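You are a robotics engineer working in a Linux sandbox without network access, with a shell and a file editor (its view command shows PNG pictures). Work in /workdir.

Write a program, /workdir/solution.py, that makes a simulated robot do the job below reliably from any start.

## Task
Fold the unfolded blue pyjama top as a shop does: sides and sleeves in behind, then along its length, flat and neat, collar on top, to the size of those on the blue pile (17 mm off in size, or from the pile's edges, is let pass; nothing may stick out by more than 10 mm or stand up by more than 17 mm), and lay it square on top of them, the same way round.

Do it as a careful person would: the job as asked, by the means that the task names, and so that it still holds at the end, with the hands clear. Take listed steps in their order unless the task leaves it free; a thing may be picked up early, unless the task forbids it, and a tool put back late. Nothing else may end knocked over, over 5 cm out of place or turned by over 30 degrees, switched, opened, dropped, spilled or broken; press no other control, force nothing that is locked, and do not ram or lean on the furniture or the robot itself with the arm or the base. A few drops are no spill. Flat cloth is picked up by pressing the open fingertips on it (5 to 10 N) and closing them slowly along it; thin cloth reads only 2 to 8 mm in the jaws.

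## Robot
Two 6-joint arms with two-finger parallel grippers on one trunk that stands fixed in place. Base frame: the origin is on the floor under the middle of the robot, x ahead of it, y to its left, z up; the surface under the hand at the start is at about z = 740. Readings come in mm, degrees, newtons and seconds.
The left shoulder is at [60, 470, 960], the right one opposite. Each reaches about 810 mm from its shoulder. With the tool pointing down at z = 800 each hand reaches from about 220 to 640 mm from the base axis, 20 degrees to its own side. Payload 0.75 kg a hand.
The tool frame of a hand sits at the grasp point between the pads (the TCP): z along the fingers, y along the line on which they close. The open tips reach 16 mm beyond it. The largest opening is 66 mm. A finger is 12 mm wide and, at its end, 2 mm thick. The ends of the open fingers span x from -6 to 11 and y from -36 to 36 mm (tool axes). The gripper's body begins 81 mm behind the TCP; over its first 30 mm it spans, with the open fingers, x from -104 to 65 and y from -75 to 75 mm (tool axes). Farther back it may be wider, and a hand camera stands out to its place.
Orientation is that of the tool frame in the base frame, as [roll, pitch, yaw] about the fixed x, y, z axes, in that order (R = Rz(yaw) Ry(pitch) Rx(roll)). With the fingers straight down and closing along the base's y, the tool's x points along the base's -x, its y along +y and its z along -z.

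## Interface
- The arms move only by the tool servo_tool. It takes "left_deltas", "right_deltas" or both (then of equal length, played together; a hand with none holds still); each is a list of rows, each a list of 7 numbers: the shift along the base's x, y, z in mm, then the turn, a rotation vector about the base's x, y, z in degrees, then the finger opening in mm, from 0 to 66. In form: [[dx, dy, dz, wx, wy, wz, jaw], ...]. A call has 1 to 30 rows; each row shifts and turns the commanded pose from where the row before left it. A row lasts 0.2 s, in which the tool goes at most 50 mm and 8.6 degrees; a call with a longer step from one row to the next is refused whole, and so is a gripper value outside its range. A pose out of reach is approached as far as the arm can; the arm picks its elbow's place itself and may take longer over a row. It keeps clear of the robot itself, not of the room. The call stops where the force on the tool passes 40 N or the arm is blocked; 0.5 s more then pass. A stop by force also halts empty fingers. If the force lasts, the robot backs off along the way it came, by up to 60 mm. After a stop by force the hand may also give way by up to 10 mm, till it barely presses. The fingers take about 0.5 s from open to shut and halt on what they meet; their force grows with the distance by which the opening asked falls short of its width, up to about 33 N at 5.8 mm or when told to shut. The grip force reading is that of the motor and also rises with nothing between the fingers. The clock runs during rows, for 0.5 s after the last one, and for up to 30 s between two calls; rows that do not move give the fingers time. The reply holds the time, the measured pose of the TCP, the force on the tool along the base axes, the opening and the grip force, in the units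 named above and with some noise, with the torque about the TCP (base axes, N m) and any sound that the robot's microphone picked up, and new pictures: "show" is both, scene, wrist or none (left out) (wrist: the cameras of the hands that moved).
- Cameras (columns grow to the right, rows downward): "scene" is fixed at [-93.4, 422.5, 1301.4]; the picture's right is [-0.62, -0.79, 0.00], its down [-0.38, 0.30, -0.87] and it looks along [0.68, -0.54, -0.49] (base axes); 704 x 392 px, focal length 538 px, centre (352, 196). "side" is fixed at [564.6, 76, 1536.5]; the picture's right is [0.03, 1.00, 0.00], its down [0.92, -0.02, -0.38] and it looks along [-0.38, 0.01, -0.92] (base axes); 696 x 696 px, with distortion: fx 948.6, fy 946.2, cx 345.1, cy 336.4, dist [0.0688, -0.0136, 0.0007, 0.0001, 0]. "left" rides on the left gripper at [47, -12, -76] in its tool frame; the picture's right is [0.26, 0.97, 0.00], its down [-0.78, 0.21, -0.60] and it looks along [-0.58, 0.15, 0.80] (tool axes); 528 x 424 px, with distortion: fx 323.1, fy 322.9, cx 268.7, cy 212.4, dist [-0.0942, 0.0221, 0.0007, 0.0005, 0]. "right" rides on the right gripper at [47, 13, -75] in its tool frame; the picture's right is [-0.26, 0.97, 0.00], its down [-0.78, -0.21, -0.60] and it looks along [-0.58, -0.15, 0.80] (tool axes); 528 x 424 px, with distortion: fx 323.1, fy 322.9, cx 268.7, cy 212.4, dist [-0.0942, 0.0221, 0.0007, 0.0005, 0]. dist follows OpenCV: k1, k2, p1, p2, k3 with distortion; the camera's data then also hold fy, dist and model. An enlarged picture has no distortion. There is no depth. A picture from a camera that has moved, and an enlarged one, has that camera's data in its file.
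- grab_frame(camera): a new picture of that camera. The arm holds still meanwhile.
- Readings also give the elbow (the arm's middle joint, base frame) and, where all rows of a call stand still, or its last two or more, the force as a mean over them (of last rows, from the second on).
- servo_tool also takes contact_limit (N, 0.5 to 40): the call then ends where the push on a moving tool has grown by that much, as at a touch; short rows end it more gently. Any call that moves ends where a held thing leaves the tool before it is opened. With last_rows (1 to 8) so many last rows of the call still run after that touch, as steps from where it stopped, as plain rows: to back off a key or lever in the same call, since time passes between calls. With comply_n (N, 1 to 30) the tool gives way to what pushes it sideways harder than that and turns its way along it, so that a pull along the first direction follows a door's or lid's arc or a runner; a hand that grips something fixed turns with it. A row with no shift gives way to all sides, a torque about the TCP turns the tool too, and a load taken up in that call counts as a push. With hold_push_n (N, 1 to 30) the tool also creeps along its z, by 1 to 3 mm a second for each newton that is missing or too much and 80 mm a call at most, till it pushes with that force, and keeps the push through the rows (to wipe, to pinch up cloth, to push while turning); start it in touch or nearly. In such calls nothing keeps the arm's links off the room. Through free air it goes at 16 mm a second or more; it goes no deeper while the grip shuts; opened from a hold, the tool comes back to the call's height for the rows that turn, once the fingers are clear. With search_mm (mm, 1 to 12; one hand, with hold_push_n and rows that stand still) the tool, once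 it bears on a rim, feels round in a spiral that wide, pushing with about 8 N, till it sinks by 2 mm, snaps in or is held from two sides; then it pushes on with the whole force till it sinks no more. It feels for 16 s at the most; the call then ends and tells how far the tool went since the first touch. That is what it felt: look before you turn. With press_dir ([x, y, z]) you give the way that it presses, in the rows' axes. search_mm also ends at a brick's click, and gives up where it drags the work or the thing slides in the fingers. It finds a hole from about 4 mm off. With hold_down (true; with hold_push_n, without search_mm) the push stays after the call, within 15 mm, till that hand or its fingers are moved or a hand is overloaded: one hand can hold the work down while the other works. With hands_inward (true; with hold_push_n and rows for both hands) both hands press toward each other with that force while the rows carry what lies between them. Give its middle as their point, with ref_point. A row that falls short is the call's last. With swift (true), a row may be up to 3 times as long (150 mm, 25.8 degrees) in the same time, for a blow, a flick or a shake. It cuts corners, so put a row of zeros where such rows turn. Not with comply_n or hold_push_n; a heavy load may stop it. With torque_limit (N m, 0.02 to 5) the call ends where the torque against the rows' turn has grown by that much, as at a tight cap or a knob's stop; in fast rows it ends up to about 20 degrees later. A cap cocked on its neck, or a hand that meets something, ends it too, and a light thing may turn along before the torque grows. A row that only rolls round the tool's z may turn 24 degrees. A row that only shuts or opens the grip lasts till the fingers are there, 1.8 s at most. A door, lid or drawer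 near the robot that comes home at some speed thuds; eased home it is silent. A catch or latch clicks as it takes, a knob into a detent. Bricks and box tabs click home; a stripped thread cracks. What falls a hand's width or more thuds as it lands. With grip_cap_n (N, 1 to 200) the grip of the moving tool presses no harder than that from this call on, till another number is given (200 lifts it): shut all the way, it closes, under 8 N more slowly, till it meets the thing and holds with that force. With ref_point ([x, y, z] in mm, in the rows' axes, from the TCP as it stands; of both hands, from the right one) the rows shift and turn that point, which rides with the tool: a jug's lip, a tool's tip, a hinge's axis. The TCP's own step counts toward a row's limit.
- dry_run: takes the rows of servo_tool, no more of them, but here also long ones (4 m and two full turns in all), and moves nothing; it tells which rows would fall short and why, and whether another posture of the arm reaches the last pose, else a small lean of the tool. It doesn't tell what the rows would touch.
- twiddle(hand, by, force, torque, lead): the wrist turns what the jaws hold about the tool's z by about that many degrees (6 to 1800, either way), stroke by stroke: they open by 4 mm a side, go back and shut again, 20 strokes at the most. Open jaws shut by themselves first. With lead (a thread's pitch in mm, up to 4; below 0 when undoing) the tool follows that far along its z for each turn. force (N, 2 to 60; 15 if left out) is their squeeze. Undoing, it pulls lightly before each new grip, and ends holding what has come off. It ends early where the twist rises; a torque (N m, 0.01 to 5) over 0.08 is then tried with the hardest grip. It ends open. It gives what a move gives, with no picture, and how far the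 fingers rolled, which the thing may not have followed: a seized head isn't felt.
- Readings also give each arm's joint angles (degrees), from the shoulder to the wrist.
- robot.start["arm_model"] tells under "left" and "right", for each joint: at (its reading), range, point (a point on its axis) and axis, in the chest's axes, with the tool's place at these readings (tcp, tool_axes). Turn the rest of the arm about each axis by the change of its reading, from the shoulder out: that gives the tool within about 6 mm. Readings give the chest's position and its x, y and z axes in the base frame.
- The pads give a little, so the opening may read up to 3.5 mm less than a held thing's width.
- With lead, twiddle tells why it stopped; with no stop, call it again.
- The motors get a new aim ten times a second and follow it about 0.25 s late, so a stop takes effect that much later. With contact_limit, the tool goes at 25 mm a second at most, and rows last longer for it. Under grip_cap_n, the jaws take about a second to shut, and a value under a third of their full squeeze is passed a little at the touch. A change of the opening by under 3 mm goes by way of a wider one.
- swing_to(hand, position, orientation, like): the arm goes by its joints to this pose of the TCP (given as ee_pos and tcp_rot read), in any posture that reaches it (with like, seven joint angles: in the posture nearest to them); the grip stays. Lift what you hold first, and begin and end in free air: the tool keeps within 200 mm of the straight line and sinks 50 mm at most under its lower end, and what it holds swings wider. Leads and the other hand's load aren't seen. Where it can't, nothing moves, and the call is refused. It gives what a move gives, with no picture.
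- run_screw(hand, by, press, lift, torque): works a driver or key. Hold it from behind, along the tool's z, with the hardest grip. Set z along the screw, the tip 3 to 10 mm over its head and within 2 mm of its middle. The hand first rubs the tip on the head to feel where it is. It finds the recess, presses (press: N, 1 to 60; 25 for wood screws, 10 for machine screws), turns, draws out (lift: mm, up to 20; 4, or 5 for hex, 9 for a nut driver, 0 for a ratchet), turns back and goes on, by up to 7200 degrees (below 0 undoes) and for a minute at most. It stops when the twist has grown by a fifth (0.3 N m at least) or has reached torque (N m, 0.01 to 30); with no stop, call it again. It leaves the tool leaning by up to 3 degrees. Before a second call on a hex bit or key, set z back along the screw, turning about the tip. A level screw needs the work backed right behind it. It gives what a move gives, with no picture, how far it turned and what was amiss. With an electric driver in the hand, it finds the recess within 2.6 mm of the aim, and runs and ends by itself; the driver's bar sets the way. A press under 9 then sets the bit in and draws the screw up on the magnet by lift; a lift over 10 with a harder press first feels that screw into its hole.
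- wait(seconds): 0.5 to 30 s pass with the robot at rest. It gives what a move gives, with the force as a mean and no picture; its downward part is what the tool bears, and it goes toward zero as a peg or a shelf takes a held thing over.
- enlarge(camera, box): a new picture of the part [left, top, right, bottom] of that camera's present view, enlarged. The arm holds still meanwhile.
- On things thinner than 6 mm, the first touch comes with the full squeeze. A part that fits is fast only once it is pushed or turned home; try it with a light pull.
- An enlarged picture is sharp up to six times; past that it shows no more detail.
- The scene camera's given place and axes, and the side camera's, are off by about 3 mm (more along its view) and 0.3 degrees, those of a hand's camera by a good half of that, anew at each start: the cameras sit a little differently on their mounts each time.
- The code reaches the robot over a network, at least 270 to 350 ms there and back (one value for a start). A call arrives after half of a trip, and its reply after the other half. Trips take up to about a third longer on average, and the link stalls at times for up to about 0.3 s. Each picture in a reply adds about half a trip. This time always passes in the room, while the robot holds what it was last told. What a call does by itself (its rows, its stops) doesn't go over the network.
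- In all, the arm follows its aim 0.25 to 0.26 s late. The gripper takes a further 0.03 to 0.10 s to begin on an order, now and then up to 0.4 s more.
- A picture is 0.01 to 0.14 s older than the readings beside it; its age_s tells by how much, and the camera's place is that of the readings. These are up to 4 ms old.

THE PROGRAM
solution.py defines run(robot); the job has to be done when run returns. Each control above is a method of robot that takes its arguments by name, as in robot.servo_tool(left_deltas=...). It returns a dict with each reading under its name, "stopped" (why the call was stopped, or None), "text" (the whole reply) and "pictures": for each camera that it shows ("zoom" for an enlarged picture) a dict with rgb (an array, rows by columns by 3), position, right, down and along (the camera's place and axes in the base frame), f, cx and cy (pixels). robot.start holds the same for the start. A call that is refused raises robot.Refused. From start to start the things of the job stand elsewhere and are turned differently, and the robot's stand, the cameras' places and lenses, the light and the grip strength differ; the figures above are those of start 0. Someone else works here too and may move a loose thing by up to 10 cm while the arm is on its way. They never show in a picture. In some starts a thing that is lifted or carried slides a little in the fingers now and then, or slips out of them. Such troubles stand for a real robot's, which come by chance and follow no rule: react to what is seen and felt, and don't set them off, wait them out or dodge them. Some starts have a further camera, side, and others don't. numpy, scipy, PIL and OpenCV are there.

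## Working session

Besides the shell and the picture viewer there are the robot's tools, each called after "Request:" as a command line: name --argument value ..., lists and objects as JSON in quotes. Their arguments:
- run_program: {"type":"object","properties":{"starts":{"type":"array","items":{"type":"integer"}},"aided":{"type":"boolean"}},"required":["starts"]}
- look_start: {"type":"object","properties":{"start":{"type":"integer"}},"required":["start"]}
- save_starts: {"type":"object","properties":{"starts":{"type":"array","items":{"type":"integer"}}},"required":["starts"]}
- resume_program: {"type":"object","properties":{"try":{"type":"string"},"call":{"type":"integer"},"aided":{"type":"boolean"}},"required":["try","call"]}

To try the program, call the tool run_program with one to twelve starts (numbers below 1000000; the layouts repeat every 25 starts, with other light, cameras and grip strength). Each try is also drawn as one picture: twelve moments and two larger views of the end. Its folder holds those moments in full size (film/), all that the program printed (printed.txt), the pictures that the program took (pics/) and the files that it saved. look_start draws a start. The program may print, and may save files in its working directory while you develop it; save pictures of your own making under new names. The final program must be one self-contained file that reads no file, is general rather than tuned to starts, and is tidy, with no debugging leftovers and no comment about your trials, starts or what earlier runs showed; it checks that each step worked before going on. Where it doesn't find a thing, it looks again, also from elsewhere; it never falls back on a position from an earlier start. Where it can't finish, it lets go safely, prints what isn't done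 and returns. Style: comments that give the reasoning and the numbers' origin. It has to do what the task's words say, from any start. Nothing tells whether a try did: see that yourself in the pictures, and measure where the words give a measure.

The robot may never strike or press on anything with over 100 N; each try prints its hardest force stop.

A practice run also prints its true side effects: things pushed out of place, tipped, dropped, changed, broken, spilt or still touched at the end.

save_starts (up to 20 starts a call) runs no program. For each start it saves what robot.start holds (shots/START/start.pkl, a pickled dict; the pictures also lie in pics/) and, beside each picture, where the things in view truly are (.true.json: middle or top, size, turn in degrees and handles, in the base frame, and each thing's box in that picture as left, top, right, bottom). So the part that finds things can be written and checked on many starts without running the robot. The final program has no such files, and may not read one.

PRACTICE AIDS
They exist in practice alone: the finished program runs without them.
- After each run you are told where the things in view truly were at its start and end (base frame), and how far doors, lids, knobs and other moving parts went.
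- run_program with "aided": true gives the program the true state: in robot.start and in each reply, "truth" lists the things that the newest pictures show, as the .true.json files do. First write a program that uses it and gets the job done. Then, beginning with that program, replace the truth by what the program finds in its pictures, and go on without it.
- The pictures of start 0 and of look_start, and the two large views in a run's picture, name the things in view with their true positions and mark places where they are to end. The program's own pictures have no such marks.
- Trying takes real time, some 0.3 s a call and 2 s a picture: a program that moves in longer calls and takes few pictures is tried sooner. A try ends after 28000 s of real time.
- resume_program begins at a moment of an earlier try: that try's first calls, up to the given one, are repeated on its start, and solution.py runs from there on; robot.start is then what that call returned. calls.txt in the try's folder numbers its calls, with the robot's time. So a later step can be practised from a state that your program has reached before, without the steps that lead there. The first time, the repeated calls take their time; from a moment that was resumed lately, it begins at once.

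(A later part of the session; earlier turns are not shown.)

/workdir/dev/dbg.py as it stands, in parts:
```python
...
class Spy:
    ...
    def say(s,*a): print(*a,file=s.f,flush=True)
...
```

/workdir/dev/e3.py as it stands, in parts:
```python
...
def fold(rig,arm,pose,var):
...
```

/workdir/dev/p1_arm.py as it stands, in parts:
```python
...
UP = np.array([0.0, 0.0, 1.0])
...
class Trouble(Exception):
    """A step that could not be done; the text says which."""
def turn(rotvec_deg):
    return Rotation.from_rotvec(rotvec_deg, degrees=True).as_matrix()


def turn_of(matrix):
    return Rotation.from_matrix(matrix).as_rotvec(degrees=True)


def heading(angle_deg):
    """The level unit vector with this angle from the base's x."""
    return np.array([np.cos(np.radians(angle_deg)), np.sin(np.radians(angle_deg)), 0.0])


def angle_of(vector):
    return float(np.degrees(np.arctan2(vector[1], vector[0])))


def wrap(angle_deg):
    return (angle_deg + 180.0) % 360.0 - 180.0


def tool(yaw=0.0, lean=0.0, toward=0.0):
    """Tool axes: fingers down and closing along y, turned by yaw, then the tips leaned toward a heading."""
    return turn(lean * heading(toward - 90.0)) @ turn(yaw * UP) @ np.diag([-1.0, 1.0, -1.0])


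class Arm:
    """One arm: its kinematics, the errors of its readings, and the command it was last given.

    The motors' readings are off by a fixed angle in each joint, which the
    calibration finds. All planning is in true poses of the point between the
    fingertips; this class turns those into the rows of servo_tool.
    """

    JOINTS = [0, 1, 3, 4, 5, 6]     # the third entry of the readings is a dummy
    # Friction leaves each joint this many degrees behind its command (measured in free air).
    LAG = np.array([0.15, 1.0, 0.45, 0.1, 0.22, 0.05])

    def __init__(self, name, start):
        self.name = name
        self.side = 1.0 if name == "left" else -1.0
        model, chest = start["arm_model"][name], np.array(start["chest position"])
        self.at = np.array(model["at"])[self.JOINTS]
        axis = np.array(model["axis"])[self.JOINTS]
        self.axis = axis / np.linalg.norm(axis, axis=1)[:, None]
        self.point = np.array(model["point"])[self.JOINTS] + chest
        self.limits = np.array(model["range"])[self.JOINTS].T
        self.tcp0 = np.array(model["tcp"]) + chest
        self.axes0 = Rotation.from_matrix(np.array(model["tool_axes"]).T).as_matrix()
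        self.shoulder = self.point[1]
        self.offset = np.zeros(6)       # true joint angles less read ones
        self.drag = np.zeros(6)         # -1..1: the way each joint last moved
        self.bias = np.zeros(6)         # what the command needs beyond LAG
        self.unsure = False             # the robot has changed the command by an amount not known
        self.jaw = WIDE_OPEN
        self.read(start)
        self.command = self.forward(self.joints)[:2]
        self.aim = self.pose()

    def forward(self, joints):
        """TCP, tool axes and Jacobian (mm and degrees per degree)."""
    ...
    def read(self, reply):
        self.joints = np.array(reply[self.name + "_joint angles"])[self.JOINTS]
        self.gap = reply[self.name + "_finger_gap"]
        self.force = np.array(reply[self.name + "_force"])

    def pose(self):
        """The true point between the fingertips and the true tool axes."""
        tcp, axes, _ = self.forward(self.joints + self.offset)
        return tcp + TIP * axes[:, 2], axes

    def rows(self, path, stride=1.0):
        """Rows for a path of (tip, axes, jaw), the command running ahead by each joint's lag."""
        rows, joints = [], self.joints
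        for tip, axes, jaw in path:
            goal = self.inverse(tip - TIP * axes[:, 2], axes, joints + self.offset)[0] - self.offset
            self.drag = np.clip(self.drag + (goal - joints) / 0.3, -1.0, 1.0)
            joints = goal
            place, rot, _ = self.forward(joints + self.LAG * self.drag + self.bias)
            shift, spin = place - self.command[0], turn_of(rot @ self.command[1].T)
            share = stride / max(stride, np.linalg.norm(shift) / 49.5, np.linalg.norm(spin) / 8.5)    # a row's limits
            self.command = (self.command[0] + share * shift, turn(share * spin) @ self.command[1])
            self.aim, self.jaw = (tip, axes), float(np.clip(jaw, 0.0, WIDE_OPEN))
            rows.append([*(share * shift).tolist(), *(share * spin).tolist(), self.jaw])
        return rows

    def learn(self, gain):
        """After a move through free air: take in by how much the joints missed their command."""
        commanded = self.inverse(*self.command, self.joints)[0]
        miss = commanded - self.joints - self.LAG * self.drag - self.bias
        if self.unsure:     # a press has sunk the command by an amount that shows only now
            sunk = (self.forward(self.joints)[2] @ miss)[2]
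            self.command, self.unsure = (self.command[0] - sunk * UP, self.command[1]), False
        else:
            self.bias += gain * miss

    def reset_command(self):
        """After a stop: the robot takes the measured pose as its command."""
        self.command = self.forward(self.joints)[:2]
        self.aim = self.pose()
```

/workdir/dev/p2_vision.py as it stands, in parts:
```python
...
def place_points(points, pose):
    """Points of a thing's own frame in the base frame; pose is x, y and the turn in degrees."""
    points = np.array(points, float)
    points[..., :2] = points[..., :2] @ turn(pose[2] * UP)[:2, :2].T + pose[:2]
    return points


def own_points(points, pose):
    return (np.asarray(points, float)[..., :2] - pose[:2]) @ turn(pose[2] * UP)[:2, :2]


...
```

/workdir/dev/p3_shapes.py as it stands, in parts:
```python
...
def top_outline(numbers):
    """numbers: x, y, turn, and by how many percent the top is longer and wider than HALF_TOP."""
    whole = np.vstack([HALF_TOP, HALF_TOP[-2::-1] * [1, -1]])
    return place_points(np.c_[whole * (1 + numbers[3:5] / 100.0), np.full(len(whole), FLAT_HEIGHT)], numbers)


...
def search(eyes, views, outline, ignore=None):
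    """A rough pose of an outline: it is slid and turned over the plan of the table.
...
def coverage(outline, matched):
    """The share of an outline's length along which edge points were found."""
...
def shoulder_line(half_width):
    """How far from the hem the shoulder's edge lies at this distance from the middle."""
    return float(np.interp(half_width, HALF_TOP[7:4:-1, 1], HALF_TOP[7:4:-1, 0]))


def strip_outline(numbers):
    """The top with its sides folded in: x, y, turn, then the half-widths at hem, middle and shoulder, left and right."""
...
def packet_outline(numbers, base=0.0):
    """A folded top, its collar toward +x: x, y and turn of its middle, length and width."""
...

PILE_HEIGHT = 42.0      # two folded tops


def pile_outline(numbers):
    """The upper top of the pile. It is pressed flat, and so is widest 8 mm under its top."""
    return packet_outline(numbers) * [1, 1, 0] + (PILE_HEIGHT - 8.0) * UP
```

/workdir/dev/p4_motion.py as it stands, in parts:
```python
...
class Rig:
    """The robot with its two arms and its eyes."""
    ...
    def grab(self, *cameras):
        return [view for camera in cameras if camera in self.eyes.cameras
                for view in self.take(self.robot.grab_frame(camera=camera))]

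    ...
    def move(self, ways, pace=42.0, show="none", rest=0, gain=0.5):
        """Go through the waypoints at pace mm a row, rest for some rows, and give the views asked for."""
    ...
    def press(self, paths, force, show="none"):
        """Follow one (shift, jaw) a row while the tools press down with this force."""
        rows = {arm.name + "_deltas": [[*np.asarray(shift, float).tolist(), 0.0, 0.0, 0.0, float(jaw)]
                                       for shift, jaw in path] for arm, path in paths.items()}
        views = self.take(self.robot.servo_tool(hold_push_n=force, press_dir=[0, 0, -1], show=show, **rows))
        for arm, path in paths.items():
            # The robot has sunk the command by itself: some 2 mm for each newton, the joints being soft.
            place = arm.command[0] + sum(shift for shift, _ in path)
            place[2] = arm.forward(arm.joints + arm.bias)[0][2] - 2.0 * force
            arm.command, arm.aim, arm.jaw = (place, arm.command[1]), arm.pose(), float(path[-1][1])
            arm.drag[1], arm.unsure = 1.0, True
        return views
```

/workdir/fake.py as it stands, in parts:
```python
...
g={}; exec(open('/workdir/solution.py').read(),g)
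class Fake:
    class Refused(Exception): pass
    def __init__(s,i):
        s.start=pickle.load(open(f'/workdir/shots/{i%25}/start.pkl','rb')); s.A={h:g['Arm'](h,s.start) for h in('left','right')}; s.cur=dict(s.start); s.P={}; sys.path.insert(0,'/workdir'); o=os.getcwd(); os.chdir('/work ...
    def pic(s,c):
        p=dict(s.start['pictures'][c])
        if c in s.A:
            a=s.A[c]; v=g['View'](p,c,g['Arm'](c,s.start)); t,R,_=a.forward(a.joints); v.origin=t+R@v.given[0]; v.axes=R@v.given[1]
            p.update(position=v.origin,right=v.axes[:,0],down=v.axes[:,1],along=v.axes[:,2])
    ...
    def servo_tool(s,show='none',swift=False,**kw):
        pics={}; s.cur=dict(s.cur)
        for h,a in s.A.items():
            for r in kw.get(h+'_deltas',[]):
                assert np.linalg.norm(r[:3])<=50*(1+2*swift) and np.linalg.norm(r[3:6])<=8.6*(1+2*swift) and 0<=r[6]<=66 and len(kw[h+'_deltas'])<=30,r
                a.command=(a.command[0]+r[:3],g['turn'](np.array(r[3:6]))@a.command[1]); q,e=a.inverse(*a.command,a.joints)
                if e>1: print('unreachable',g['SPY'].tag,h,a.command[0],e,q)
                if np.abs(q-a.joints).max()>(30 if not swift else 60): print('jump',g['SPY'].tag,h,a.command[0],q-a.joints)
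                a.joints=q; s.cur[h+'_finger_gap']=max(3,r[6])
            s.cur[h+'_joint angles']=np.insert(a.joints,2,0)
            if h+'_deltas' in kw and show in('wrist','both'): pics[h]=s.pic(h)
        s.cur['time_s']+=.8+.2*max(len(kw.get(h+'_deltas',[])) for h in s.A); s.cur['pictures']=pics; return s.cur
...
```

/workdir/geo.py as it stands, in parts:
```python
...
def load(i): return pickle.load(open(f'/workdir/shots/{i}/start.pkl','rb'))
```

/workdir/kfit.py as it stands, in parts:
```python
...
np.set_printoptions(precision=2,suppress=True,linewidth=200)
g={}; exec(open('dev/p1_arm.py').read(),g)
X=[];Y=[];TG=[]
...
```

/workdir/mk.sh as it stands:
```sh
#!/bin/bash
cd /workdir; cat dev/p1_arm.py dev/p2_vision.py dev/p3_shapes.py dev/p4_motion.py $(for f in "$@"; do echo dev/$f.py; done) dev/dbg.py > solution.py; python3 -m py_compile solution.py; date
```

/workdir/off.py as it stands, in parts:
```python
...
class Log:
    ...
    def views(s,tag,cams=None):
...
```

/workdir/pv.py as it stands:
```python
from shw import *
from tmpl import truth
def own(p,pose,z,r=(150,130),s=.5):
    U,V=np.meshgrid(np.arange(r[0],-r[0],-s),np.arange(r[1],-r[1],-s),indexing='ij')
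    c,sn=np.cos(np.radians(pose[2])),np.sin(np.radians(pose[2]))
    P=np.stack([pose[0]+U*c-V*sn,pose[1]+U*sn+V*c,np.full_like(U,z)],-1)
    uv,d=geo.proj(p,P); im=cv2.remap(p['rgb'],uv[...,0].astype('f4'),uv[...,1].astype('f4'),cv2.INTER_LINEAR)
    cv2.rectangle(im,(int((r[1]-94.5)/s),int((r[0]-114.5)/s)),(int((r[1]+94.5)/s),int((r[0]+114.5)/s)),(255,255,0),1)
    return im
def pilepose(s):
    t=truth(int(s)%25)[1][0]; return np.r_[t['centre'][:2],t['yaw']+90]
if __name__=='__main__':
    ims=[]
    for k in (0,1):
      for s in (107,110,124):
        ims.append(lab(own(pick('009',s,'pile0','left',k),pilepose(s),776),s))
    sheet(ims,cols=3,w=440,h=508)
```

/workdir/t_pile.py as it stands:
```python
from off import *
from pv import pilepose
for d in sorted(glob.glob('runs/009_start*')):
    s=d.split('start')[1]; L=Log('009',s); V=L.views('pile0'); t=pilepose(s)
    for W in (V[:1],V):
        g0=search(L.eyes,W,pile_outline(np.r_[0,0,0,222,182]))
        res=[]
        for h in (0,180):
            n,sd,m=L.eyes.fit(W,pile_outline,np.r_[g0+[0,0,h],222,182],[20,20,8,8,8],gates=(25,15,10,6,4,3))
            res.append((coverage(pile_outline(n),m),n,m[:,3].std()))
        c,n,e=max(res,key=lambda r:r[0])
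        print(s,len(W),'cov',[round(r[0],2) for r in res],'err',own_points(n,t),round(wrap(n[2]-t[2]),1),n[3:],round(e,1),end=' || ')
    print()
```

View /workdir/pics/a.png

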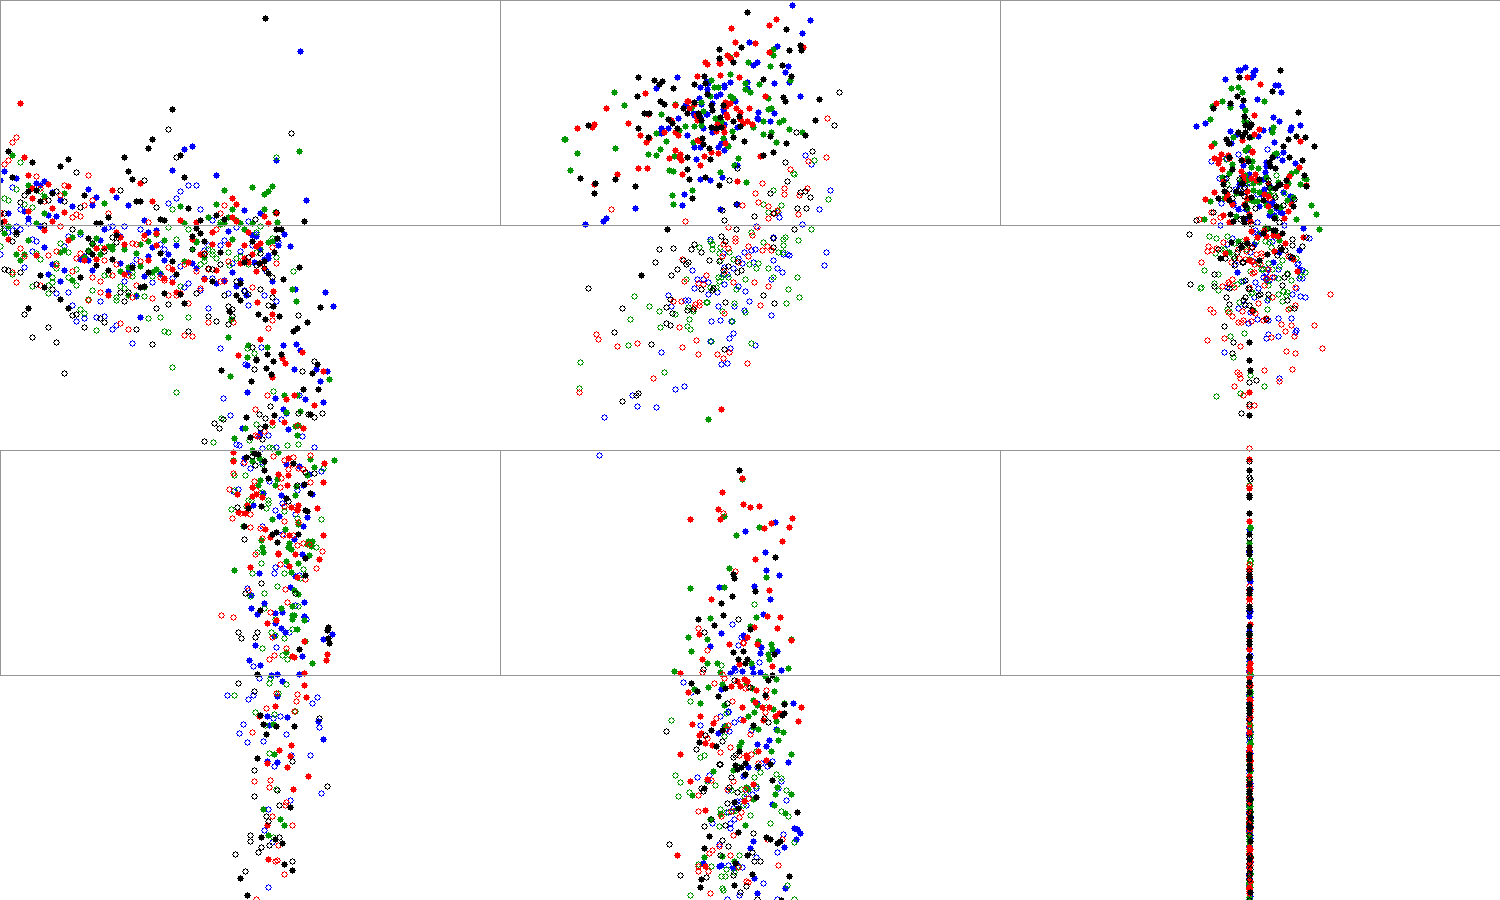

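```bash
cd /workdir; cat > jf5.py <<'E'
import pickle,numpy as np,glob
from off import Arm,turn_of
np.set_printoptions(precision=3,suppress=True,linewidth=200)
D=[]
for k,d in enumerate(sorted(glob.glob('runs/014*'))):
    J=pickle.load(open(d+'/log.pkl','rb'))['joints']; st=pickle.load(open(f'shots/{int(d[-3:])%25}/start.pkl','rb'))
    for h,arm in enumerate(('left','right')):
        A=Arm(arm,st)
        for r in J:
            if r['arm']==arm:
                p,R,Jc=A.forward(r['q']); D.append((2*k+h,np.r_[r['cmd'][0]-p,turn_of(r['cmd'][1]@R.T)],Jc,r['drag'],r['q'],np.degrees(Jc[2]),p))
W=np.array([1,1,1,3,3,3.])
def fit(feat,names):
    X=[];Y=[]
    for g,e,Jc,dr,q,lev,p in D:
        o=np.zeros((6,48)); o[:,6*g:6*g+6]=np.eye(6)
        X.append(np.hstack([np.array([Jc[:,j]*f for j,f in feat(dr,q,lev,p)]).T,o])*W[:,None]); Y.append(e*W)
    X=np.vstack(X);Y=np.concatenate(Y); c=np.linalg.lstsq(X,Y,rcond=None)[0]; res=(Y-X@c).reshape(-1,6)/W
    print(names,c[:-48],'\n  res',res.std(0)); return c[-48:].reshape(8,6),res
lag=lambda dr:[(j,dr[j]) for j in range(6)]
fit(lambda dr,q,l,p:lag(dr),'lag')
o,res=fit(lambda dr,q,l,p:lag(dr)+[(1,1),(1,l[1]/100),(2,1),(2,l[2]/100),(3,l[3]/100),(4,l[4]/100)],'sag')
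print(o)
o,res=fit(lambda dr,q,l,p:lag(dr)+[(1,1),(1,l[1]/100),(1,np.sin(np.radians(q[1]))),(2,1),(2,l[2]/100),(3,l[3]/100),(4,l[4]/100),(1,dr[1]*l[1]/100),(2,dr[2]*l[2]/100)],'sag2')
o,res=fit(lambda dr,q,l,p:lag(dr)+[(1,1),(1,np.sin(np.radians(q[1])))],'sag3'); print(o)
E
python3 jf5.py
```

```text
lag [0.211 0.865 0.5   0.138 0.322 0.209] 
  res [1.253 1.163 2.944 0.584 0.303 0.228]
sag [ 0.193  0.924  0.47   0.143  0.278  0.198  0.464  0.348 -0.433 -0.056  0.155  0.021] 
  res [0.914 0.902 1.237 0.546 0.275 0.233]
[[-0.046 -0.394 -6.191  0.272  0.728 -0.28 ]
 [-0.598 -0.262 -7.541  0.667  0.715  0.136]
 [-0.538  0.181 -7.844 -0.123  0.93  -0.298]
 [ 0.059  0.529 -6.351  0.12   0.75   0.266]
 [ 0.716 -0.465 -6.338  0.008  1.007 -0.229]
 [ 0.884  0.337 -6.716 -0.169  0.688  0.185]
 [ 0.573 -0.463 -8.777  0.609  0.517 -0.156]
 [ 0.163 -0.311 -7.57   0.761  0.837  0.1  ]]
sag2 [ 0.191  0.455  0.389  0.141  0.271  0.198  0.058  0.235 -0.381 -0.139  0.063  0.195 -0.07  -0.129 -0.027] 
  res [0.906 0.89  1.068 0.545 0.266 0.234]
sag3 [ 0.206  0.935  0.479  0.148  0.283  0.2   -1.104 -0.784] 
  res [0.95  0.989 1.331 0.552 0.282 0.227]
[[ 1.134 -1.017 -7.085  0.269  0.876 -0.26 ]
 [ 0.511  0.421 -8.384  0.669  0.84   0.121]
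 [ 0.581 -0.534 -8.536 -0.116  1.028 -0.288]
 [ 1.18   1.171 -7.064  0.139  0.87   0.246]
 [ 1.704 -1.35  -6.896 -0.011  1.071 -0.213]
 [ 1.971  1.001 -7.436 -0.159  0.815  0.169]
 [ 1.585 -1.259 -9.228  0.588  0.576 -0.144]
 [ 1.251  0.383 -8.519  0.739  0.979  0.082]]
```

```bash
cd /workdir; python3 - <<'E'
s=open('dev/p1_arm.py').read()
s=s.replace('''    # Friction leaves each joint this many degrees behind its command (measured in free air).
    LAG = np.array([0.15, 1.0, 0.45, 0.1, 0.22, 0.05])
''','''    # Measured in free air: friction leaves each joint LAG degrees behind its command, and the
    # arm's weight adds SAG, and SAG_PER_MM for each mm that the hand reaches out from the joint.
    LAG = np.array([0.19, 0.92, 0.47, 0.14, 0.28, 0.2])
    SAG = np.array([0.0, 0.46, -0.3, 0.0, 0.0, 0.0])
    SAG_PER_MM = np.array([0.0, 0.0035, 0.0, 0.0015, 0.0, 0.0])
''')
s=s.replace('''        self.bias = np.zeros(6)         # what the command needs beyond LAG
        self.unsure = False             # the robot has changed the command by an amount not known
''','''        self.bias = np.zeros(6)         # what the command needs beyond friction and weight
''')
s=s.replace('''        self.command = self.forward(self.joints)[:2]
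        self.aim = self.pose()

    def forward''','''        self.reset_command()

    def forward''')
s=s.replace('''    def rows(self, path, stride=1.0):''','''    def lead(self, joints):
        """By how many degrees the command has to run ahead of these joint angles."""
        levers = np.degrees(self.forward(joints)[2][2])
        return self.LAG * self.drag + self.SAG + self.SAG_PER_MM * levers + self.bias

    def rows(self, path, stride=1.0):''')
s=s.replace("self.forward(joints + self.LAG * self.drag + self.bias)","self.forward(joints + self.lead(joints))")
s=s.replace("miss = commanded - self.joints - self.LAG * self.drag - self.bias","miss = commanded - self.joints - self.lead(self.joints)")
s=s.replace("# a press has sunk the command by an amount that shows only now","# the robot has changed the command's height by an amount that shows only now")
s=s.replace('''        """After a stop: the robot takes the measured pose as its command."""
        self.command = self.forward(self.joints)[:2]
        self.aim = self.pose()''','''        """At the start and after a stop, the command is where the arm stands."""
        self.command = self.forward(self.joints + self.lead(self.joints))[:2]
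        self.aim, self.unsure = self.pose(), True''')
open('dev/p1_arm.py','w').write(s)
s=open('dev/p4_motion.py').read()
s=s.replace('''            # The robot has sunk the command by itself: some 2 mm for each newton, the joints being soft.
            place = arm.command[0] + sum(shift for shift, _ in path)
            place[2] = arm.forward(arm.joints + arm.bias)[0][2] - 2.0 * force
            arm.command, arm.aim, arm.jaw = (place, arm.command[1]), arm.pose(), float(path[-1][1])
            arm.drag[1], arm.unsure = 1.0, True
''','''            # The robot has sunk the command by itself: some 1.5 mm for each newton, the joints being soft.
            arm.drag[1], arm.unsure = 1.0, True
            place = arm.command[0] + sum(shift for shift, _ in path)
            place[2] = arm.forward(arm.joints + arm.lead(arm.joints))[0][2] - 1.5 * force
            arm.command, arm.aim, arm.jaw = (place, arm.command[1]), arm.pose(), float(path[-1][1])
''')
open('dev/p4_motion.py','w').write(s)
s=open('dev/p3_shapes.py').read()
i=s.index('PILE_HEIGHT =')
s=s[:i]+'''PILE_HEIGHT = 42.0      # two folded tops
# The left half of a top on the pile, seen from above: neckline, collar, shoulder, side and fold.
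HALF_FOLDED = np.array([(96, 0), (99, 28), (108, 51), (97, 61), (88, 88), (-98, 88), (-109, 72), (-114, 35)], float)


def pile_outline(numbers):
    """numbers: x, y and turn of the upper top, its collar toward +x, and by how many percent it is larger."""
    whole = np.vstack([HALF_FOLDED, HALF_FOLDED[:0:-1] * [1, -1]]) * (1 + numbers[3] / 100.0)
    return place_points(np.c_[whole, np.full(len(whole), PILE_HEIGHT - 8.0)], numbers)
'''
open('dev/p3_shapes.py','w').write(s)
E
sed -i 's/222,182\])/0])/g; s/g0+\[0,0,h\],222,182\],\[20,20,8,8,8\],gates=(25,15,10,6,4,3)/g0+[0,0,h],0],[20,20,8,3],gates=(25,15,10,6,4,3,2.5)/' t_pile.py; python3 t_pile.py
```

```text
100 1 cov [0.93, 0.8] err [-3.3  6.2] -0.7 [-0.9] 1.1 || 100 9 cov [0.89, 0.84] err [-3.4  5.5] -0.2 [-1.4] 1.3 || 
101 1 cov [0.95, 0.82] err [-1.4  4.5] -0.4 [0.3] 1.0 || 101 9 cov [0.92, 0.84] err [-1.4  3.8] -0.1 [-0.1] 1.2 || 
102 1 cov [0.95, 0.83] err [-0.2 -0.7] -0.4 [0.1] 1.1 || 102 9 cov [1.0, 0.93] err [0.7 0.6] 0.6 [-0.3] 1.2 || 
107 1 cov [0.94, 0.84] err [ 5.8 -0.1] -0.9 [-0.4] 1.1 || 107 9 cov [0.91, 0.84] err [ 5.5 -0.8] -0.9 [-0.9] 1.2 || 
110 1 cov [0.94, 0.83] err [-2.6  1. ] -1.3 [-0.1] 1.1 || 110 9 cov [0.97, 0.88] err [-2.   1.3] -0.9 [0.1] 1.3 || 
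114 1 cov [0.96, 0.83] err [-5.5 -1.6] -0.6 [-0.3] 1.1 || 114 9 cov [0.97, 0.9] err [-5.  -1.7] -0.5 [0.2] 1.3 || 
118 1 cov [0.94, 0.81] err [-0.8  0.3] -0.5 [-0.4] 1.1 || 118 9 cov [0.95, 0.88] err [-0.2  0.1] 0.1 [-0.6] 1.3 || 
120 1 cov [0.94, 0.81] err [3.8 0.5] -1.1 [-0.4] 1.0 || 120 9 cov [0.84, 0.82] err [ 1.8 -1.1] -0.3 [-0.8] 1.3 || 
123 1 cov [0.91, 0.79] err [-1.8  4.1] -0.1 [-0.7] 1.1 || 123 9 cov [0.88, 0.82] err [-1.7  2.5] 0.0 [-1.4] 1.2 || 
124 1 cov [0.95, 0.84] err [-4.8  2.1] -0.7 [-0.6] 1.0 || 124 9 cov [0.9, 0.91] err [-19.6   1.9] 179.8 [0.3] 1.2 || 
```

```bash
cd /workdir; cat > dev/e8.py <<'E'


def P(*a): return np.array(a,float)
def within_reach(arm,tip,axes,reach=590,toward=None):
    d=tip-arm.shoulder; az=angle_of(d) if toward is None else toward
    for lean in np.arange(0,60,1.):
        R=turn(lean*heading(az-90))@axes
        if np.linalg.norm(d-216*R[:,2])<reach: break
    return R
def calibrate(rig):
    V=rig.V0
    for l,r in (((P(270,120,1150),tool(-15,0,0)),(P(270,-160,1150),tool(15,0,0))),
                ((P(330,130,860),tool(-50,0,0)),(P(330,-190,860),tool(50,0,0))),
                ((P(430,130,900),tool(-20,-15,0)),(P(430,-190,900),tool(20,-15,0)))):
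        V+=rig.move({rig.left:[(*l,66)],rig.right:[(*r,66)]},show='wrist',rest=1)
    g=search(rig.eyes,V,top_outline(np.zeros(5)))
    n,sd,m=rig.eyes.fit(V,top_outline,np.r_[g,0,0],[50,50,10,.4,.4],gates=(60,60,45,30,20,12,8,5,4,3,3),calibrate=True)
    SPY.say('top',n,sd,len(m),m[:,3].std(),'cov',coverage(top_outline(n),m),'table',rig.eyes.table,rig.left.offset,rig.right.offset)
    for a in rig.arms: a.aim=a.pose()
    return n
def survey(rig,x=330,y=190,z=1020):
    V=rig.move({a:[(P(x,a.side*y,z),tool(-a.side*35,10,-a.side*90),66)] for a in rig.arms},show='both',rest=1)
    return V+rig.grab('side')
def look_at_pile(rig,pile):
    return rig.move({rig.left:[(place_points([-10,-20,1120],pile),tool(pile[2],-17,pile[2]),66)]},show='wrist',rest=1)
def find_pile(rig,guess,ignore):
    V=look_at_pile(rig,guess); g=search(rig.eyes,V,pile_outline(np.zeros(4)),ignore); res=[]
    for h in (0,180):
        n,sd,m=rig.eyes.fit(V,pile_outline,np.r_[g+[0,0,h],0],[20,20,8,3],gates=(25,15,10,6,4,3,2.5)); n[2]=wrap(n[2])
        res.append((coverage(pile_outline(n),m),n))
    c,n=max(res,key=lambda r:r[0]); SPY.say('pile',n,[r[0] for r in res]); return n
def grip_pose(p,c,R,w):
    """tip point with the inner finger over p and the outer one on p's level; the finger axis outward"""
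    y=R[:,1]*np.sign(R[:,1]@c)
    return p+(w/2+1)*np.r_[y[:2],-y[2]],y
def hover(rig,grips,w,heights,extra={}):
    for h in heights: V=rig.move({**{a:[(grip_pose(*g,w)[0]+UP*h,g[2],w)] for a,g in grips.items()},**extra},show='wrist' if h==heights[-1] else 'none',rest=1,gain=.8)
    return V
def pinch(rig,grips,w,thick=False,force=6):
    """grips: arm -> (inner finger point, outward, axes)"""
    G={a:grip_pose(*g,w) for a,g in grips.items()}
    SPY.tag='down'; rig.move({a:[(G[a][0]+UP*6,g[2],w)] for a,g in grips.items()},pace=15,rest=1,gain=0)
    SPY.tag='press'; rig.press({a:[((G[a][0]-a.pose()[0])*[.8,.8,0]*(i==0),w) for i in range(7)] for a in grips},force,show='wrist')
    k=4
    SPY.tag='close'; rig.press({a:[(G[a][1]*[-1,-1,1]*w/2/k,w*(1-i/k)) for i in range(1,k+1)] for a in grips},force,show='wrist')
def let_go(rig,grips,w):
    SPY.tag='letgo'
    rig.move({a:[(a.aim[0]+UP*4+g[1]*w*s/2,a.aim[1],w*s) for s in (.5,1)] for a,g in grips.items()},pace=15,rest=1,gain=0)
    rig.move({a:[(a.aim[0]+UP*50,a.aim[1],w)] for a in grips},rest=1)
def slide(rig,pose,v):
    T=rig.eyes.table; goal=np.r_[max(v['hem'],pose[0]+5),v['y'],0,pose[3:]]
    def at(a,s,z=0):
        p=place_points([v['pu'],a.side*(v['pv']+2*s),T+z],pose+(goal-pose)*s); return p
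    R={a:within_reach(a,max((at(a,0),at(a,1)),key=lambda p:np.linalg.norm(p-a.shoulder)),tool(0),580) for a in rig.arms}
    SPY.tag='reach'; rig.move({a:[(at(a,0,70),R[a],0),(at(a,0,10),R[a],0)] for a in rig.arms},rest=1)
    k=int(max(np.linalg.norm(at(a,1)-at(a,0)) for a in rig.arms)/14)+1
    SPY.tag='slide'; rig.press({a:[((at(a,1)-at(a,0))/k*(i>=6),0) for i in range(6+k)] for a in rig.arms},v['pf'])
    SPY.goal=goal; SPY.tag='off'; rig.move({a:[(a.aim[0]+UP*35,R[a],0)] for a in rig.arms},rest=1)
    SPY.tag='survey0'; V=survey(rig)
    n,sd,m=rig.eyes.fit(V,top_outline,goal,[15,15,4,.01,.01],gates=(40,25,15,10,6,4)); SPY.say('squared',n,sd,len(m),m[:,3].std(),'cov',coverage(top_outline(n),m))
    return n
def take_sleeves(rig,pose,v):
    T=rig.eyes.table; w=v['bite']+14
    def grips(pose): return {a:(place_points([-337,a.side*(260-v['bite']),T],pose),heading(pose[2]+a.side*90),tool(pose[2],v['slean'],pose[2]-a.side*90)) for a in rig.arms}
    for attempt in range(3):
        g=grips(pose); SPY.tag='hover'; V=hover(rig,g,w,(90,40) if attempt==0 else (40,))
        for a in rig.arms:
            use=np.zeros(21,bool); use[:6]=True; use=use if a.side>0 else np.r_[use[-2::-1],False]
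            n,sd,m=rig.eyes.fit([x for x in V if x.arm is a],top_outline,pose,[4,4,1,.01,.01],gates=(15,10,6,4),use=use)
            SPY.say('  refit',grips(n)[a][0]-g[a][0],len(m)); g[a]=grips(n)[a]
        pinch(rig,g,w)
        if min(a.gap for a in rig.arms)>.8: return
        let_go(rig,g,w)
    raise Trouble('pinch failed')
def fold_sides(rig,pose,v):
    T=rig.eyes.table; gv=260-v['bite']-2
    def at(pose,a,u,vv,z): return place_points([u,a.side*vv,T+z],pose)
    for a in (rig.right,rig.left):
        L=gv-v['vc']
        def wp(s):
            du=np.interp(s,[0,.2,.5,.8,1],[0,.3*v['bulge'],v['bulge'],v['bulge'],0])+np.interp(s,[.8,1],[0,v['du']])
            p=at(pose,a,-337+du,v['vc']+L*np.cos(np.pi*s),8+10*s+v['peak']*L*np.sin(np.pi*s)*(1-.3*abs(np.cos(np.pi*s))))
            return (p,within_reach(a,p,tool(pose[2])),0)
        SPY.tag='over'; rig.move({a:[wp(s) for s in v['ss']]},pace=40 if len(v['ss'])>5 else 150)
        SPY.tag='over2'; rig.move({a:[wp(s) for s in (.9,1)]},pace=20,rest=1)
        p,R=a.aim; d=heading(pose[2]-a.side*90)
        SPY.tag='open'; rig.move({a:[(p+d*12,R,30)]},pace=6,rest=1,gain=0)
        SPY.tag='up'; rig.move({a:[(p+d*14+UP*45,R,30),(P(330,a.side*220,900),tool(-a.side*35,10,-a.side*90),66)]},pace=40)
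    return pose
def see_strip(rig,pose,V):
    n,sd,m=rig.eyes.fit(V,strip_outline,np.r_[pose[:3],[95]*6],[10,10,3]+[15]*6,gates=(30,20,12,8,5,4)); SPY.say('strip',n,sd,len(m),m[:,3].std(),'cov',coverage(strip_outline(n),m))
    return n
def half(rig,strip,v):
    T=rig.eyes.table; bite=v['hbite']; w=bite+v['hout']; tw=v['twist']; tp=v['tip']; arms=rig.arms
    def hand(a,yaw,pitch,twist): return turn(pitch*heading(yaw-90))@tool(yaw+a.side*(90-twist),v["hlean"],yaw-a.side*90)
    g={}; own={}
    for a,hw in ((rig.left,strip[5]),(rig.right,strip[8])):
        own[a]=P(shoulder_line(hw-v['hin']),a.side*(hw-v['hin']),T)-bite*heading(180-a.side*tw)
        g[a]=(place_points(own[a],strip),heading(strip[2]+180-a.side*tw),hand(a,strip[2],tp,tw))
    for attempt in range(3):
        SPY.tag='hover2'; hover(rig,g,w,(100,45) if attempt==0 else (45,))
        pinch(rig,g,w,force=7)
        if min(a.gap for a in arms)>1.6: break
        let_go(rig,g,w)
    else: raise Trouble('pinch 2 failed')
    def at(a,pose,u,z,pitch,twist):
        p=place_points([u,own[a][1],T+z],pose); return (p,within_reach(a,p,hand(a,pose[2],pitch,twist),597,pose[2]-a.side*90),0)
    u0=np.mean([o[0] for o in own.values()]); H=v['H']; pt=v['pitch']
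    SPY.tag='raise'; V=rig.move({a:[at(a,strip,u0,35,tp,tw),at(a,strip,u0-v['back']*.45,H*.8,pt,25),at(a,strip,u0-v['back'],H,pt,25)] for a in arms},pace=35,show='both',rest=1)
    V+=rig.grab('side')
    use=np.zeros(15,bool); use[[0,1,12,13,14]]=True
    def hem_outline(n): return strip_outline(np.r_[n,strip[3:]])
    guess=strip[:3]-np.r_[(v['back']+.8*H-42)*heading(strip[2])[:2],0]
    hem,sd,m=rig.eyes.fit(V,hem_outline,guess,[5,6,1.5],gates=(25,20,12,8,5,4),use=use); SPY.say('hem',hem,guess,sd,len(m),np.bincount(m[:,2].astype(int)))
    ue=-(451+u0)-v['d']; R=v['R']; te=v['tend']
    SPY.tag='flip'; n=len(v['th'])+1
    rig.move({a:[at(a,hem,-196+R*np.cos(np.radians(t)),15+R*np.sin(np.radians(t)),pt*(1-(i+1)/n),25+(te-25)*(i+1)/n) for i,t in enumerate(v['th'])]+[at(a,hem,ue-3,v['layz']+20,0,te)] for a in arms},pace=150,show='both',gain=.7)
    SPY.tag='lay'; rig.move({a:[at(a,hem,ue,v['layz'],0,te)] for a in arms},pace=15,show='wrist',rest=1,gain=0)
    o=bite+12; d={a:heading(hem[2]-a.side*te) for a in arms}
    SPY.tag='open2'; rig.move({a:[(a.aim[0]+d[a]*o*v['sweep'],a.aim[1],o)] for a in arms},pace=8,rest=1,show='wrist',gain=0)
    SPY.tag='up2'; rig.move({a:[(a.aim[0]+d[a]*6+UP*60,a.aim[1],a.jaw)] for a in arms},pace=25)
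    return hem
def carry(rig,pk,pile,v):
    a=rig.left; T=rig.eyes.table; bite=v['cbite']; lean=v['clean']; l=np.radians(lean); cu=v['cu']
    w=min((bite+14)/np.cos(l),66); gv=pk[4]/2-bite
    g=(place_points([cu,gv,T],pk),heading(pk[2]+90),tool(pk[2],lean,pk[2]-90))
    SPY.tag='hover3'; hover(rig,{a:g},w,(110,55),{rig.right:[(P(280,-300,1000),tool(35),66)]})
    for attempt in range(3):
        pinch(rig,{a:g},w,force=8)
        if a.gap>15: SPY.tag='close+'; rig.press({a:[(P(0,0,0),0)]*3},8)
        if 4.5<a.gap<15: break
        let_go(rig,{a:g},w)
    else: raise Trouble('pinch 3 failed')
    def at(pose,vv,z,du=0): return (place_points([cu+du,vv,T+z],pose),tool(pose[2],lean,pose[2]-90),0)
    H=v['cH']; H1=v['cH1']
    SPY.tag='hang'; rig.move({a:[at(pk,gv,30),at(pk,gv+15,H1)]},pace=30,show='both',rest=1)
    first=at(pile,-165,H1); first[0][0]=max(first[0][0],305)
    SPY.tag='bring'; rig.move({a:[first,at(pile,-70,H)]},pace=40,gain=.8)
    way=[at(pile,gv+p[0],*p[1:]) for p in v['way']]
    SPY.tag='lay3'; rig.move({a:way},pace=v['cpace'],show='both',rest=1,gain=0)
    d=heading(pile[2]+90)
    SPY.tag='open3'; rig.move({a:[(a.aim[0]+d*v['out'],a.aim[1],50)]},pace=10,rest=2,show='wrist',gain=0)
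    SPY.tag='up3'; rig.move({a:[(a.aim[0]+d*12+UP*70,a.aim[1],50)]},pace=25)
BASE=dict(bite=26,slean=6,hem=690,pu=-170,pv=125,pf=4,vc=90,du=-24,bulge=5,peak=.6,ss=np.arange(1,9)/10,hbite=25,hout=14,hin=13,hlean=15,tip=9,twist=25,tend=-25,H=150,back=90,pitch=12,R=198,th=(96,54),d=-30,layz=38,sweep=.45,
  cbite=35,clean=20,cu=0,cH=130,cH1=95,cpace=25,out=20,way=[(-45,127),(0,107),(20,76)])
LOW=dict(cH=110,cH1=80,way=[(-45,105),(0,90),(20,66)])
VAR={207:dict(),
 218:dict(LOW,R=180),
 224:dict(LOW,sweep=.9,cu=10),
 201:dict(th=(112,80,48),R=205,cu=10),
 210:dict(H=125,back=80,th=(105,60),R=185,cu=-10),
 214:dict(LOW,tend=0,cu=-10),
 200:dict(LOW,hin=20,sweep=.25,out=32),
 220:dict(hin=20,sweep=.9,layz=32,cH=95,cH1=70,way=[(-45,92),(0,80),(20,62)]),
 202:dict(LOW,layz=50,sweep=.25),
 223:dict(hbite=20,cH=120,way=[(-45,115),(5,100),(22,95)],out=8),
 211:dict(LOW,hbite=20,hin=8,cbite=42),
 216:dict(LOW,H=170,back=85,R=205,clean=10),
}
def main(robot):
    rig=Rig(robot); rig.V0=rig.eyes.views(robot.start); v=dict(BASE,**VAR[robot.num])
    pose=calibrate(rig)
    SPY.tag='pile0'; pile=find_pile(rig,P(350,400,0),top_outline(pose))
    if getattr(robot.r,'fake',0): t=max([t for t in robot.start['truth'] if t['name'].startswith('folded')],key=lambda t:t['centre'][2]); pile=P(*t['centre'][:2],t['yaw']+90,0)
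    v['y']=min(0,pile[1]-95/np.cos(np.radians(pile[2]))+np.tan(np.radians(pile[2]))*(353-pile[0])-303)
    pose=slide(rig,pose,v)
    take_sleeves(rig,pose,v)
    pose=fold_sides(rig,pose,v)
    SPY.tag='survey1'; strip=see_strip(rig,pose,survey(rig))
    hem=half(rig,strip,v)
    SPY.tag='survey2'; V=survey(rig,x=330)
    pk,sd,m=rig.eyes.fit(V,packet_outline,np.r_[place_points([-82,0],hem),hem[2],228,185],[25,10,4,20,15],gates=(40,30,20,12,8,5)); SPY.say('packet',pk,sd,len(m),'cov',coverage(packet_outline(pk),m))
    SPY.tag='pile2'; p2=find_pile(rig,pile,packet_outline(pk))
    if not getattr(robot.r,'fake',0): pile=p2
    carry(rig,pk,pile,v)
    SPY.tag='pile1'; V=look_at_pile(rig,pile)
    n,sd,m=rig.eyes.fit(V,lambda n:packet_outline(n,42),np.r_[pile[:3],pk[3:]],[20,20,5,15,15],gates=(30,20,12,8,5)); SPY.say('placed',np.r_[own_points(n,pile),n[2]-pile[2],n[3:]],'cov',coverage(packet_outline(n),m))
    SPY.tag='profile'; a=rig.left
    rig.move({a:[(place_points([-20,-190,960],pile),tool(pile[2]-90,-15,pile[2]+90),66),(place_points([0,-190,830],pile),tool(pile[2]-90,-5,pile[2]+90),66)]},show='wrist',rest=1)
E
sed -i 's/^class Fake:/class Fake:\n    fake=1/' fake.py
python3 - <<'E'
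s=open('/workdir/dev/e8.py').read()
s=s.replace("tool(pile[2]-90,-15,pile[2]+90),66),(place_points([0,-190,830],pile),tool(pile[2]-90,-5,pile[2]+90),66)]","tool(pile[2]+90),66),(place_points([20,-190,800],pile),tool(pile[2]+90,10,pile[2]+90),66)]")
open('/workdir/dev/e8.py','w').write(s)
E
sed -i 's/max(3,r\[6\])/max(6,r[6])/' fake.py
./mk.sh e8; for s in 207 201 210 223 202 216 200; do echo == $s; timeout 250 python3 fake.py $s | cut -c1-170 | head -6; done
```

```text
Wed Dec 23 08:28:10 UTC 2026
== 207
== 201
== 210
== 223
== 202
== 216
== 200
```

```bash
cd /workdir; for s in 207 216; do tail -4 /tmp/fake_start$s/log.txt | cut -c1-200; grep -E "raise|flip|lay " /tmp/fake_start$s/log.txt | cut -c1-200; done; python3 - <<'E'
import pickle,numpy as np
np.set_printoptions(precision=0,suppress=True)
for s in (207,216,223):
  for r in pickle.load(open(f'/tmp/fake_start{s}/log.pkl','rb'))['joints']:
    if r['tag'] in('down','raise','flip') and r['arm']=='left': print(s,r['tag'],r['q'])
E
```

```text
#48 96.2s rt3 carry up3 | l [287.  517.3 876.1] e=[-10.7  11.5  -9.8] F=[-0.4 -0.1 -0.2] gap=50.0
#49 98.6s rt4 look_at_pile pile1 | l [ 270.5  406.9 1121.5] e=[-51.   28.8   1.5] F=[-0.4 -0.1 -0.2] gap=66.0
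placed [  0.   0.   0. 228. 185.] cov 0.0
#50 103.0s rt4 main profile | l [430.7 205.3 802.5] e=[ 36.2 -16.4   2.5] F=[-0.4 -0.1 -0.2] gap=66.0
#30 61.4s rt2 half raise | l [184.7  77.9 910.6] e=[-0.3 12.5 20.6] F=[-0.4 -0.1 -0.2] gap=6 | r [184.5 -98.2 908.1] e=[ -0.7 -20.7  18.2] F=[-0.2 -0.1 -0.2] gap=6
#32 64.0s rt2 half flip | l [500.   66.  820.3] e=[-3.5  0.3 22.3] F=[-0.4 -0.1 -0.2] gap=6 | r [493.5 -79.5 833.5] e=[-10.2  -2.4  35.6] F=[-0.2 -0.1 -0.2] gap=6
#33 65.4s rt3 half lay | l [509.5  62.7 785.3] e=[ 3.  -3.   7.3] F=[-0.4 -0.1 -0.2] gap=6 | r [509.9 -73.  789.9] e=[ 3.3  4.1 11.9] F=[-0.2 -0.1 -0.2] gap=6
#48 97.2s rt4 carry up3 | l [351.  569.9 889.3] e=[-11.9   2.8  13.3] F=[-0.1  0.3 -1. ] gap=50.0
#49 99.6s rt4 look_at_pile pile1 | l [ 261.   455.7 1114.9] e=[-52.3   8.6  -5.1] F=[-0.1  0.3 -1. ] gap=66.0
placed [  0.   0.   0. 228. 185.] cov 0.0
#50 104.0s rt4 main profile | l [332.8 240.9 785. ] e=[ 43.5 -35.2 -15. ] F=[-0.1  0.3 -1. ] gap=66.0
#30 62.0s rt2 half raise | l [190.2  84.  931.8] e=[-1.5 13.8 21.8] F=[-0.1  0.3 -1. ] gap=6 | r [187.8 -94.6 932. ] e=[ -2.9 -21.9  22. ] F=[-0.1 -0.1 -0.4] gap=6
#32 64.6s rt2 half flip | l [492.5  67.5 816.8] e=[-1.6 -0.8 18.8] F=[-0.1  0.3 -1. ] gap=6 | r [485.4 -74.6 828.2] e=[-7.8 -0.  30.2] F=[-0.1 -0.1 -0.4] gap=6
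#33 66.0s rt3 half lay | l [499.5  65.7 783.9] e=[ 2.4 -2.5  5.9] F=[-0.1  0.3 -1. ] gap=6 | r [498.3 -71.3 787.8] e=[2.1 3.4 9.8] F=[-0.1 -0.1 -0.4] gap=6
207 down [ 34.  24. 119.  10.  32.  26.]
207 down [ 64.  28. 115.  -4.  19. 131.]
207 raise [ 77.   2. 117. -12.  43. 148.]
207 flip [ 38.  49.  57.  15.  64. 145.]
207 down [40. 44. 83. 24. 43. 24.]
216 down [ 33.  25. 120.  10.  32.  25.]
216 down [ 64.  29. 113.  -4.  20. 130.]
216 raise [ 76.   1. 114. -11.  47. 146.]
216 flip [ 38.  49.  59.  15.  63. 145.]
216 down [44. 47. 75. 10. 52. 38.]
223 down [ 39.  28. 113.   8.  35.  32.]
223 down [ 67.  35. 102.  -6.  26. 135.]
223 raise [ 78.  11. 104. -12.  47. 149.]
223 flip [ 40.  61.  37.  15.  71. 150.]
223 down [44. 51. 68. 20. 48. 32.]
```

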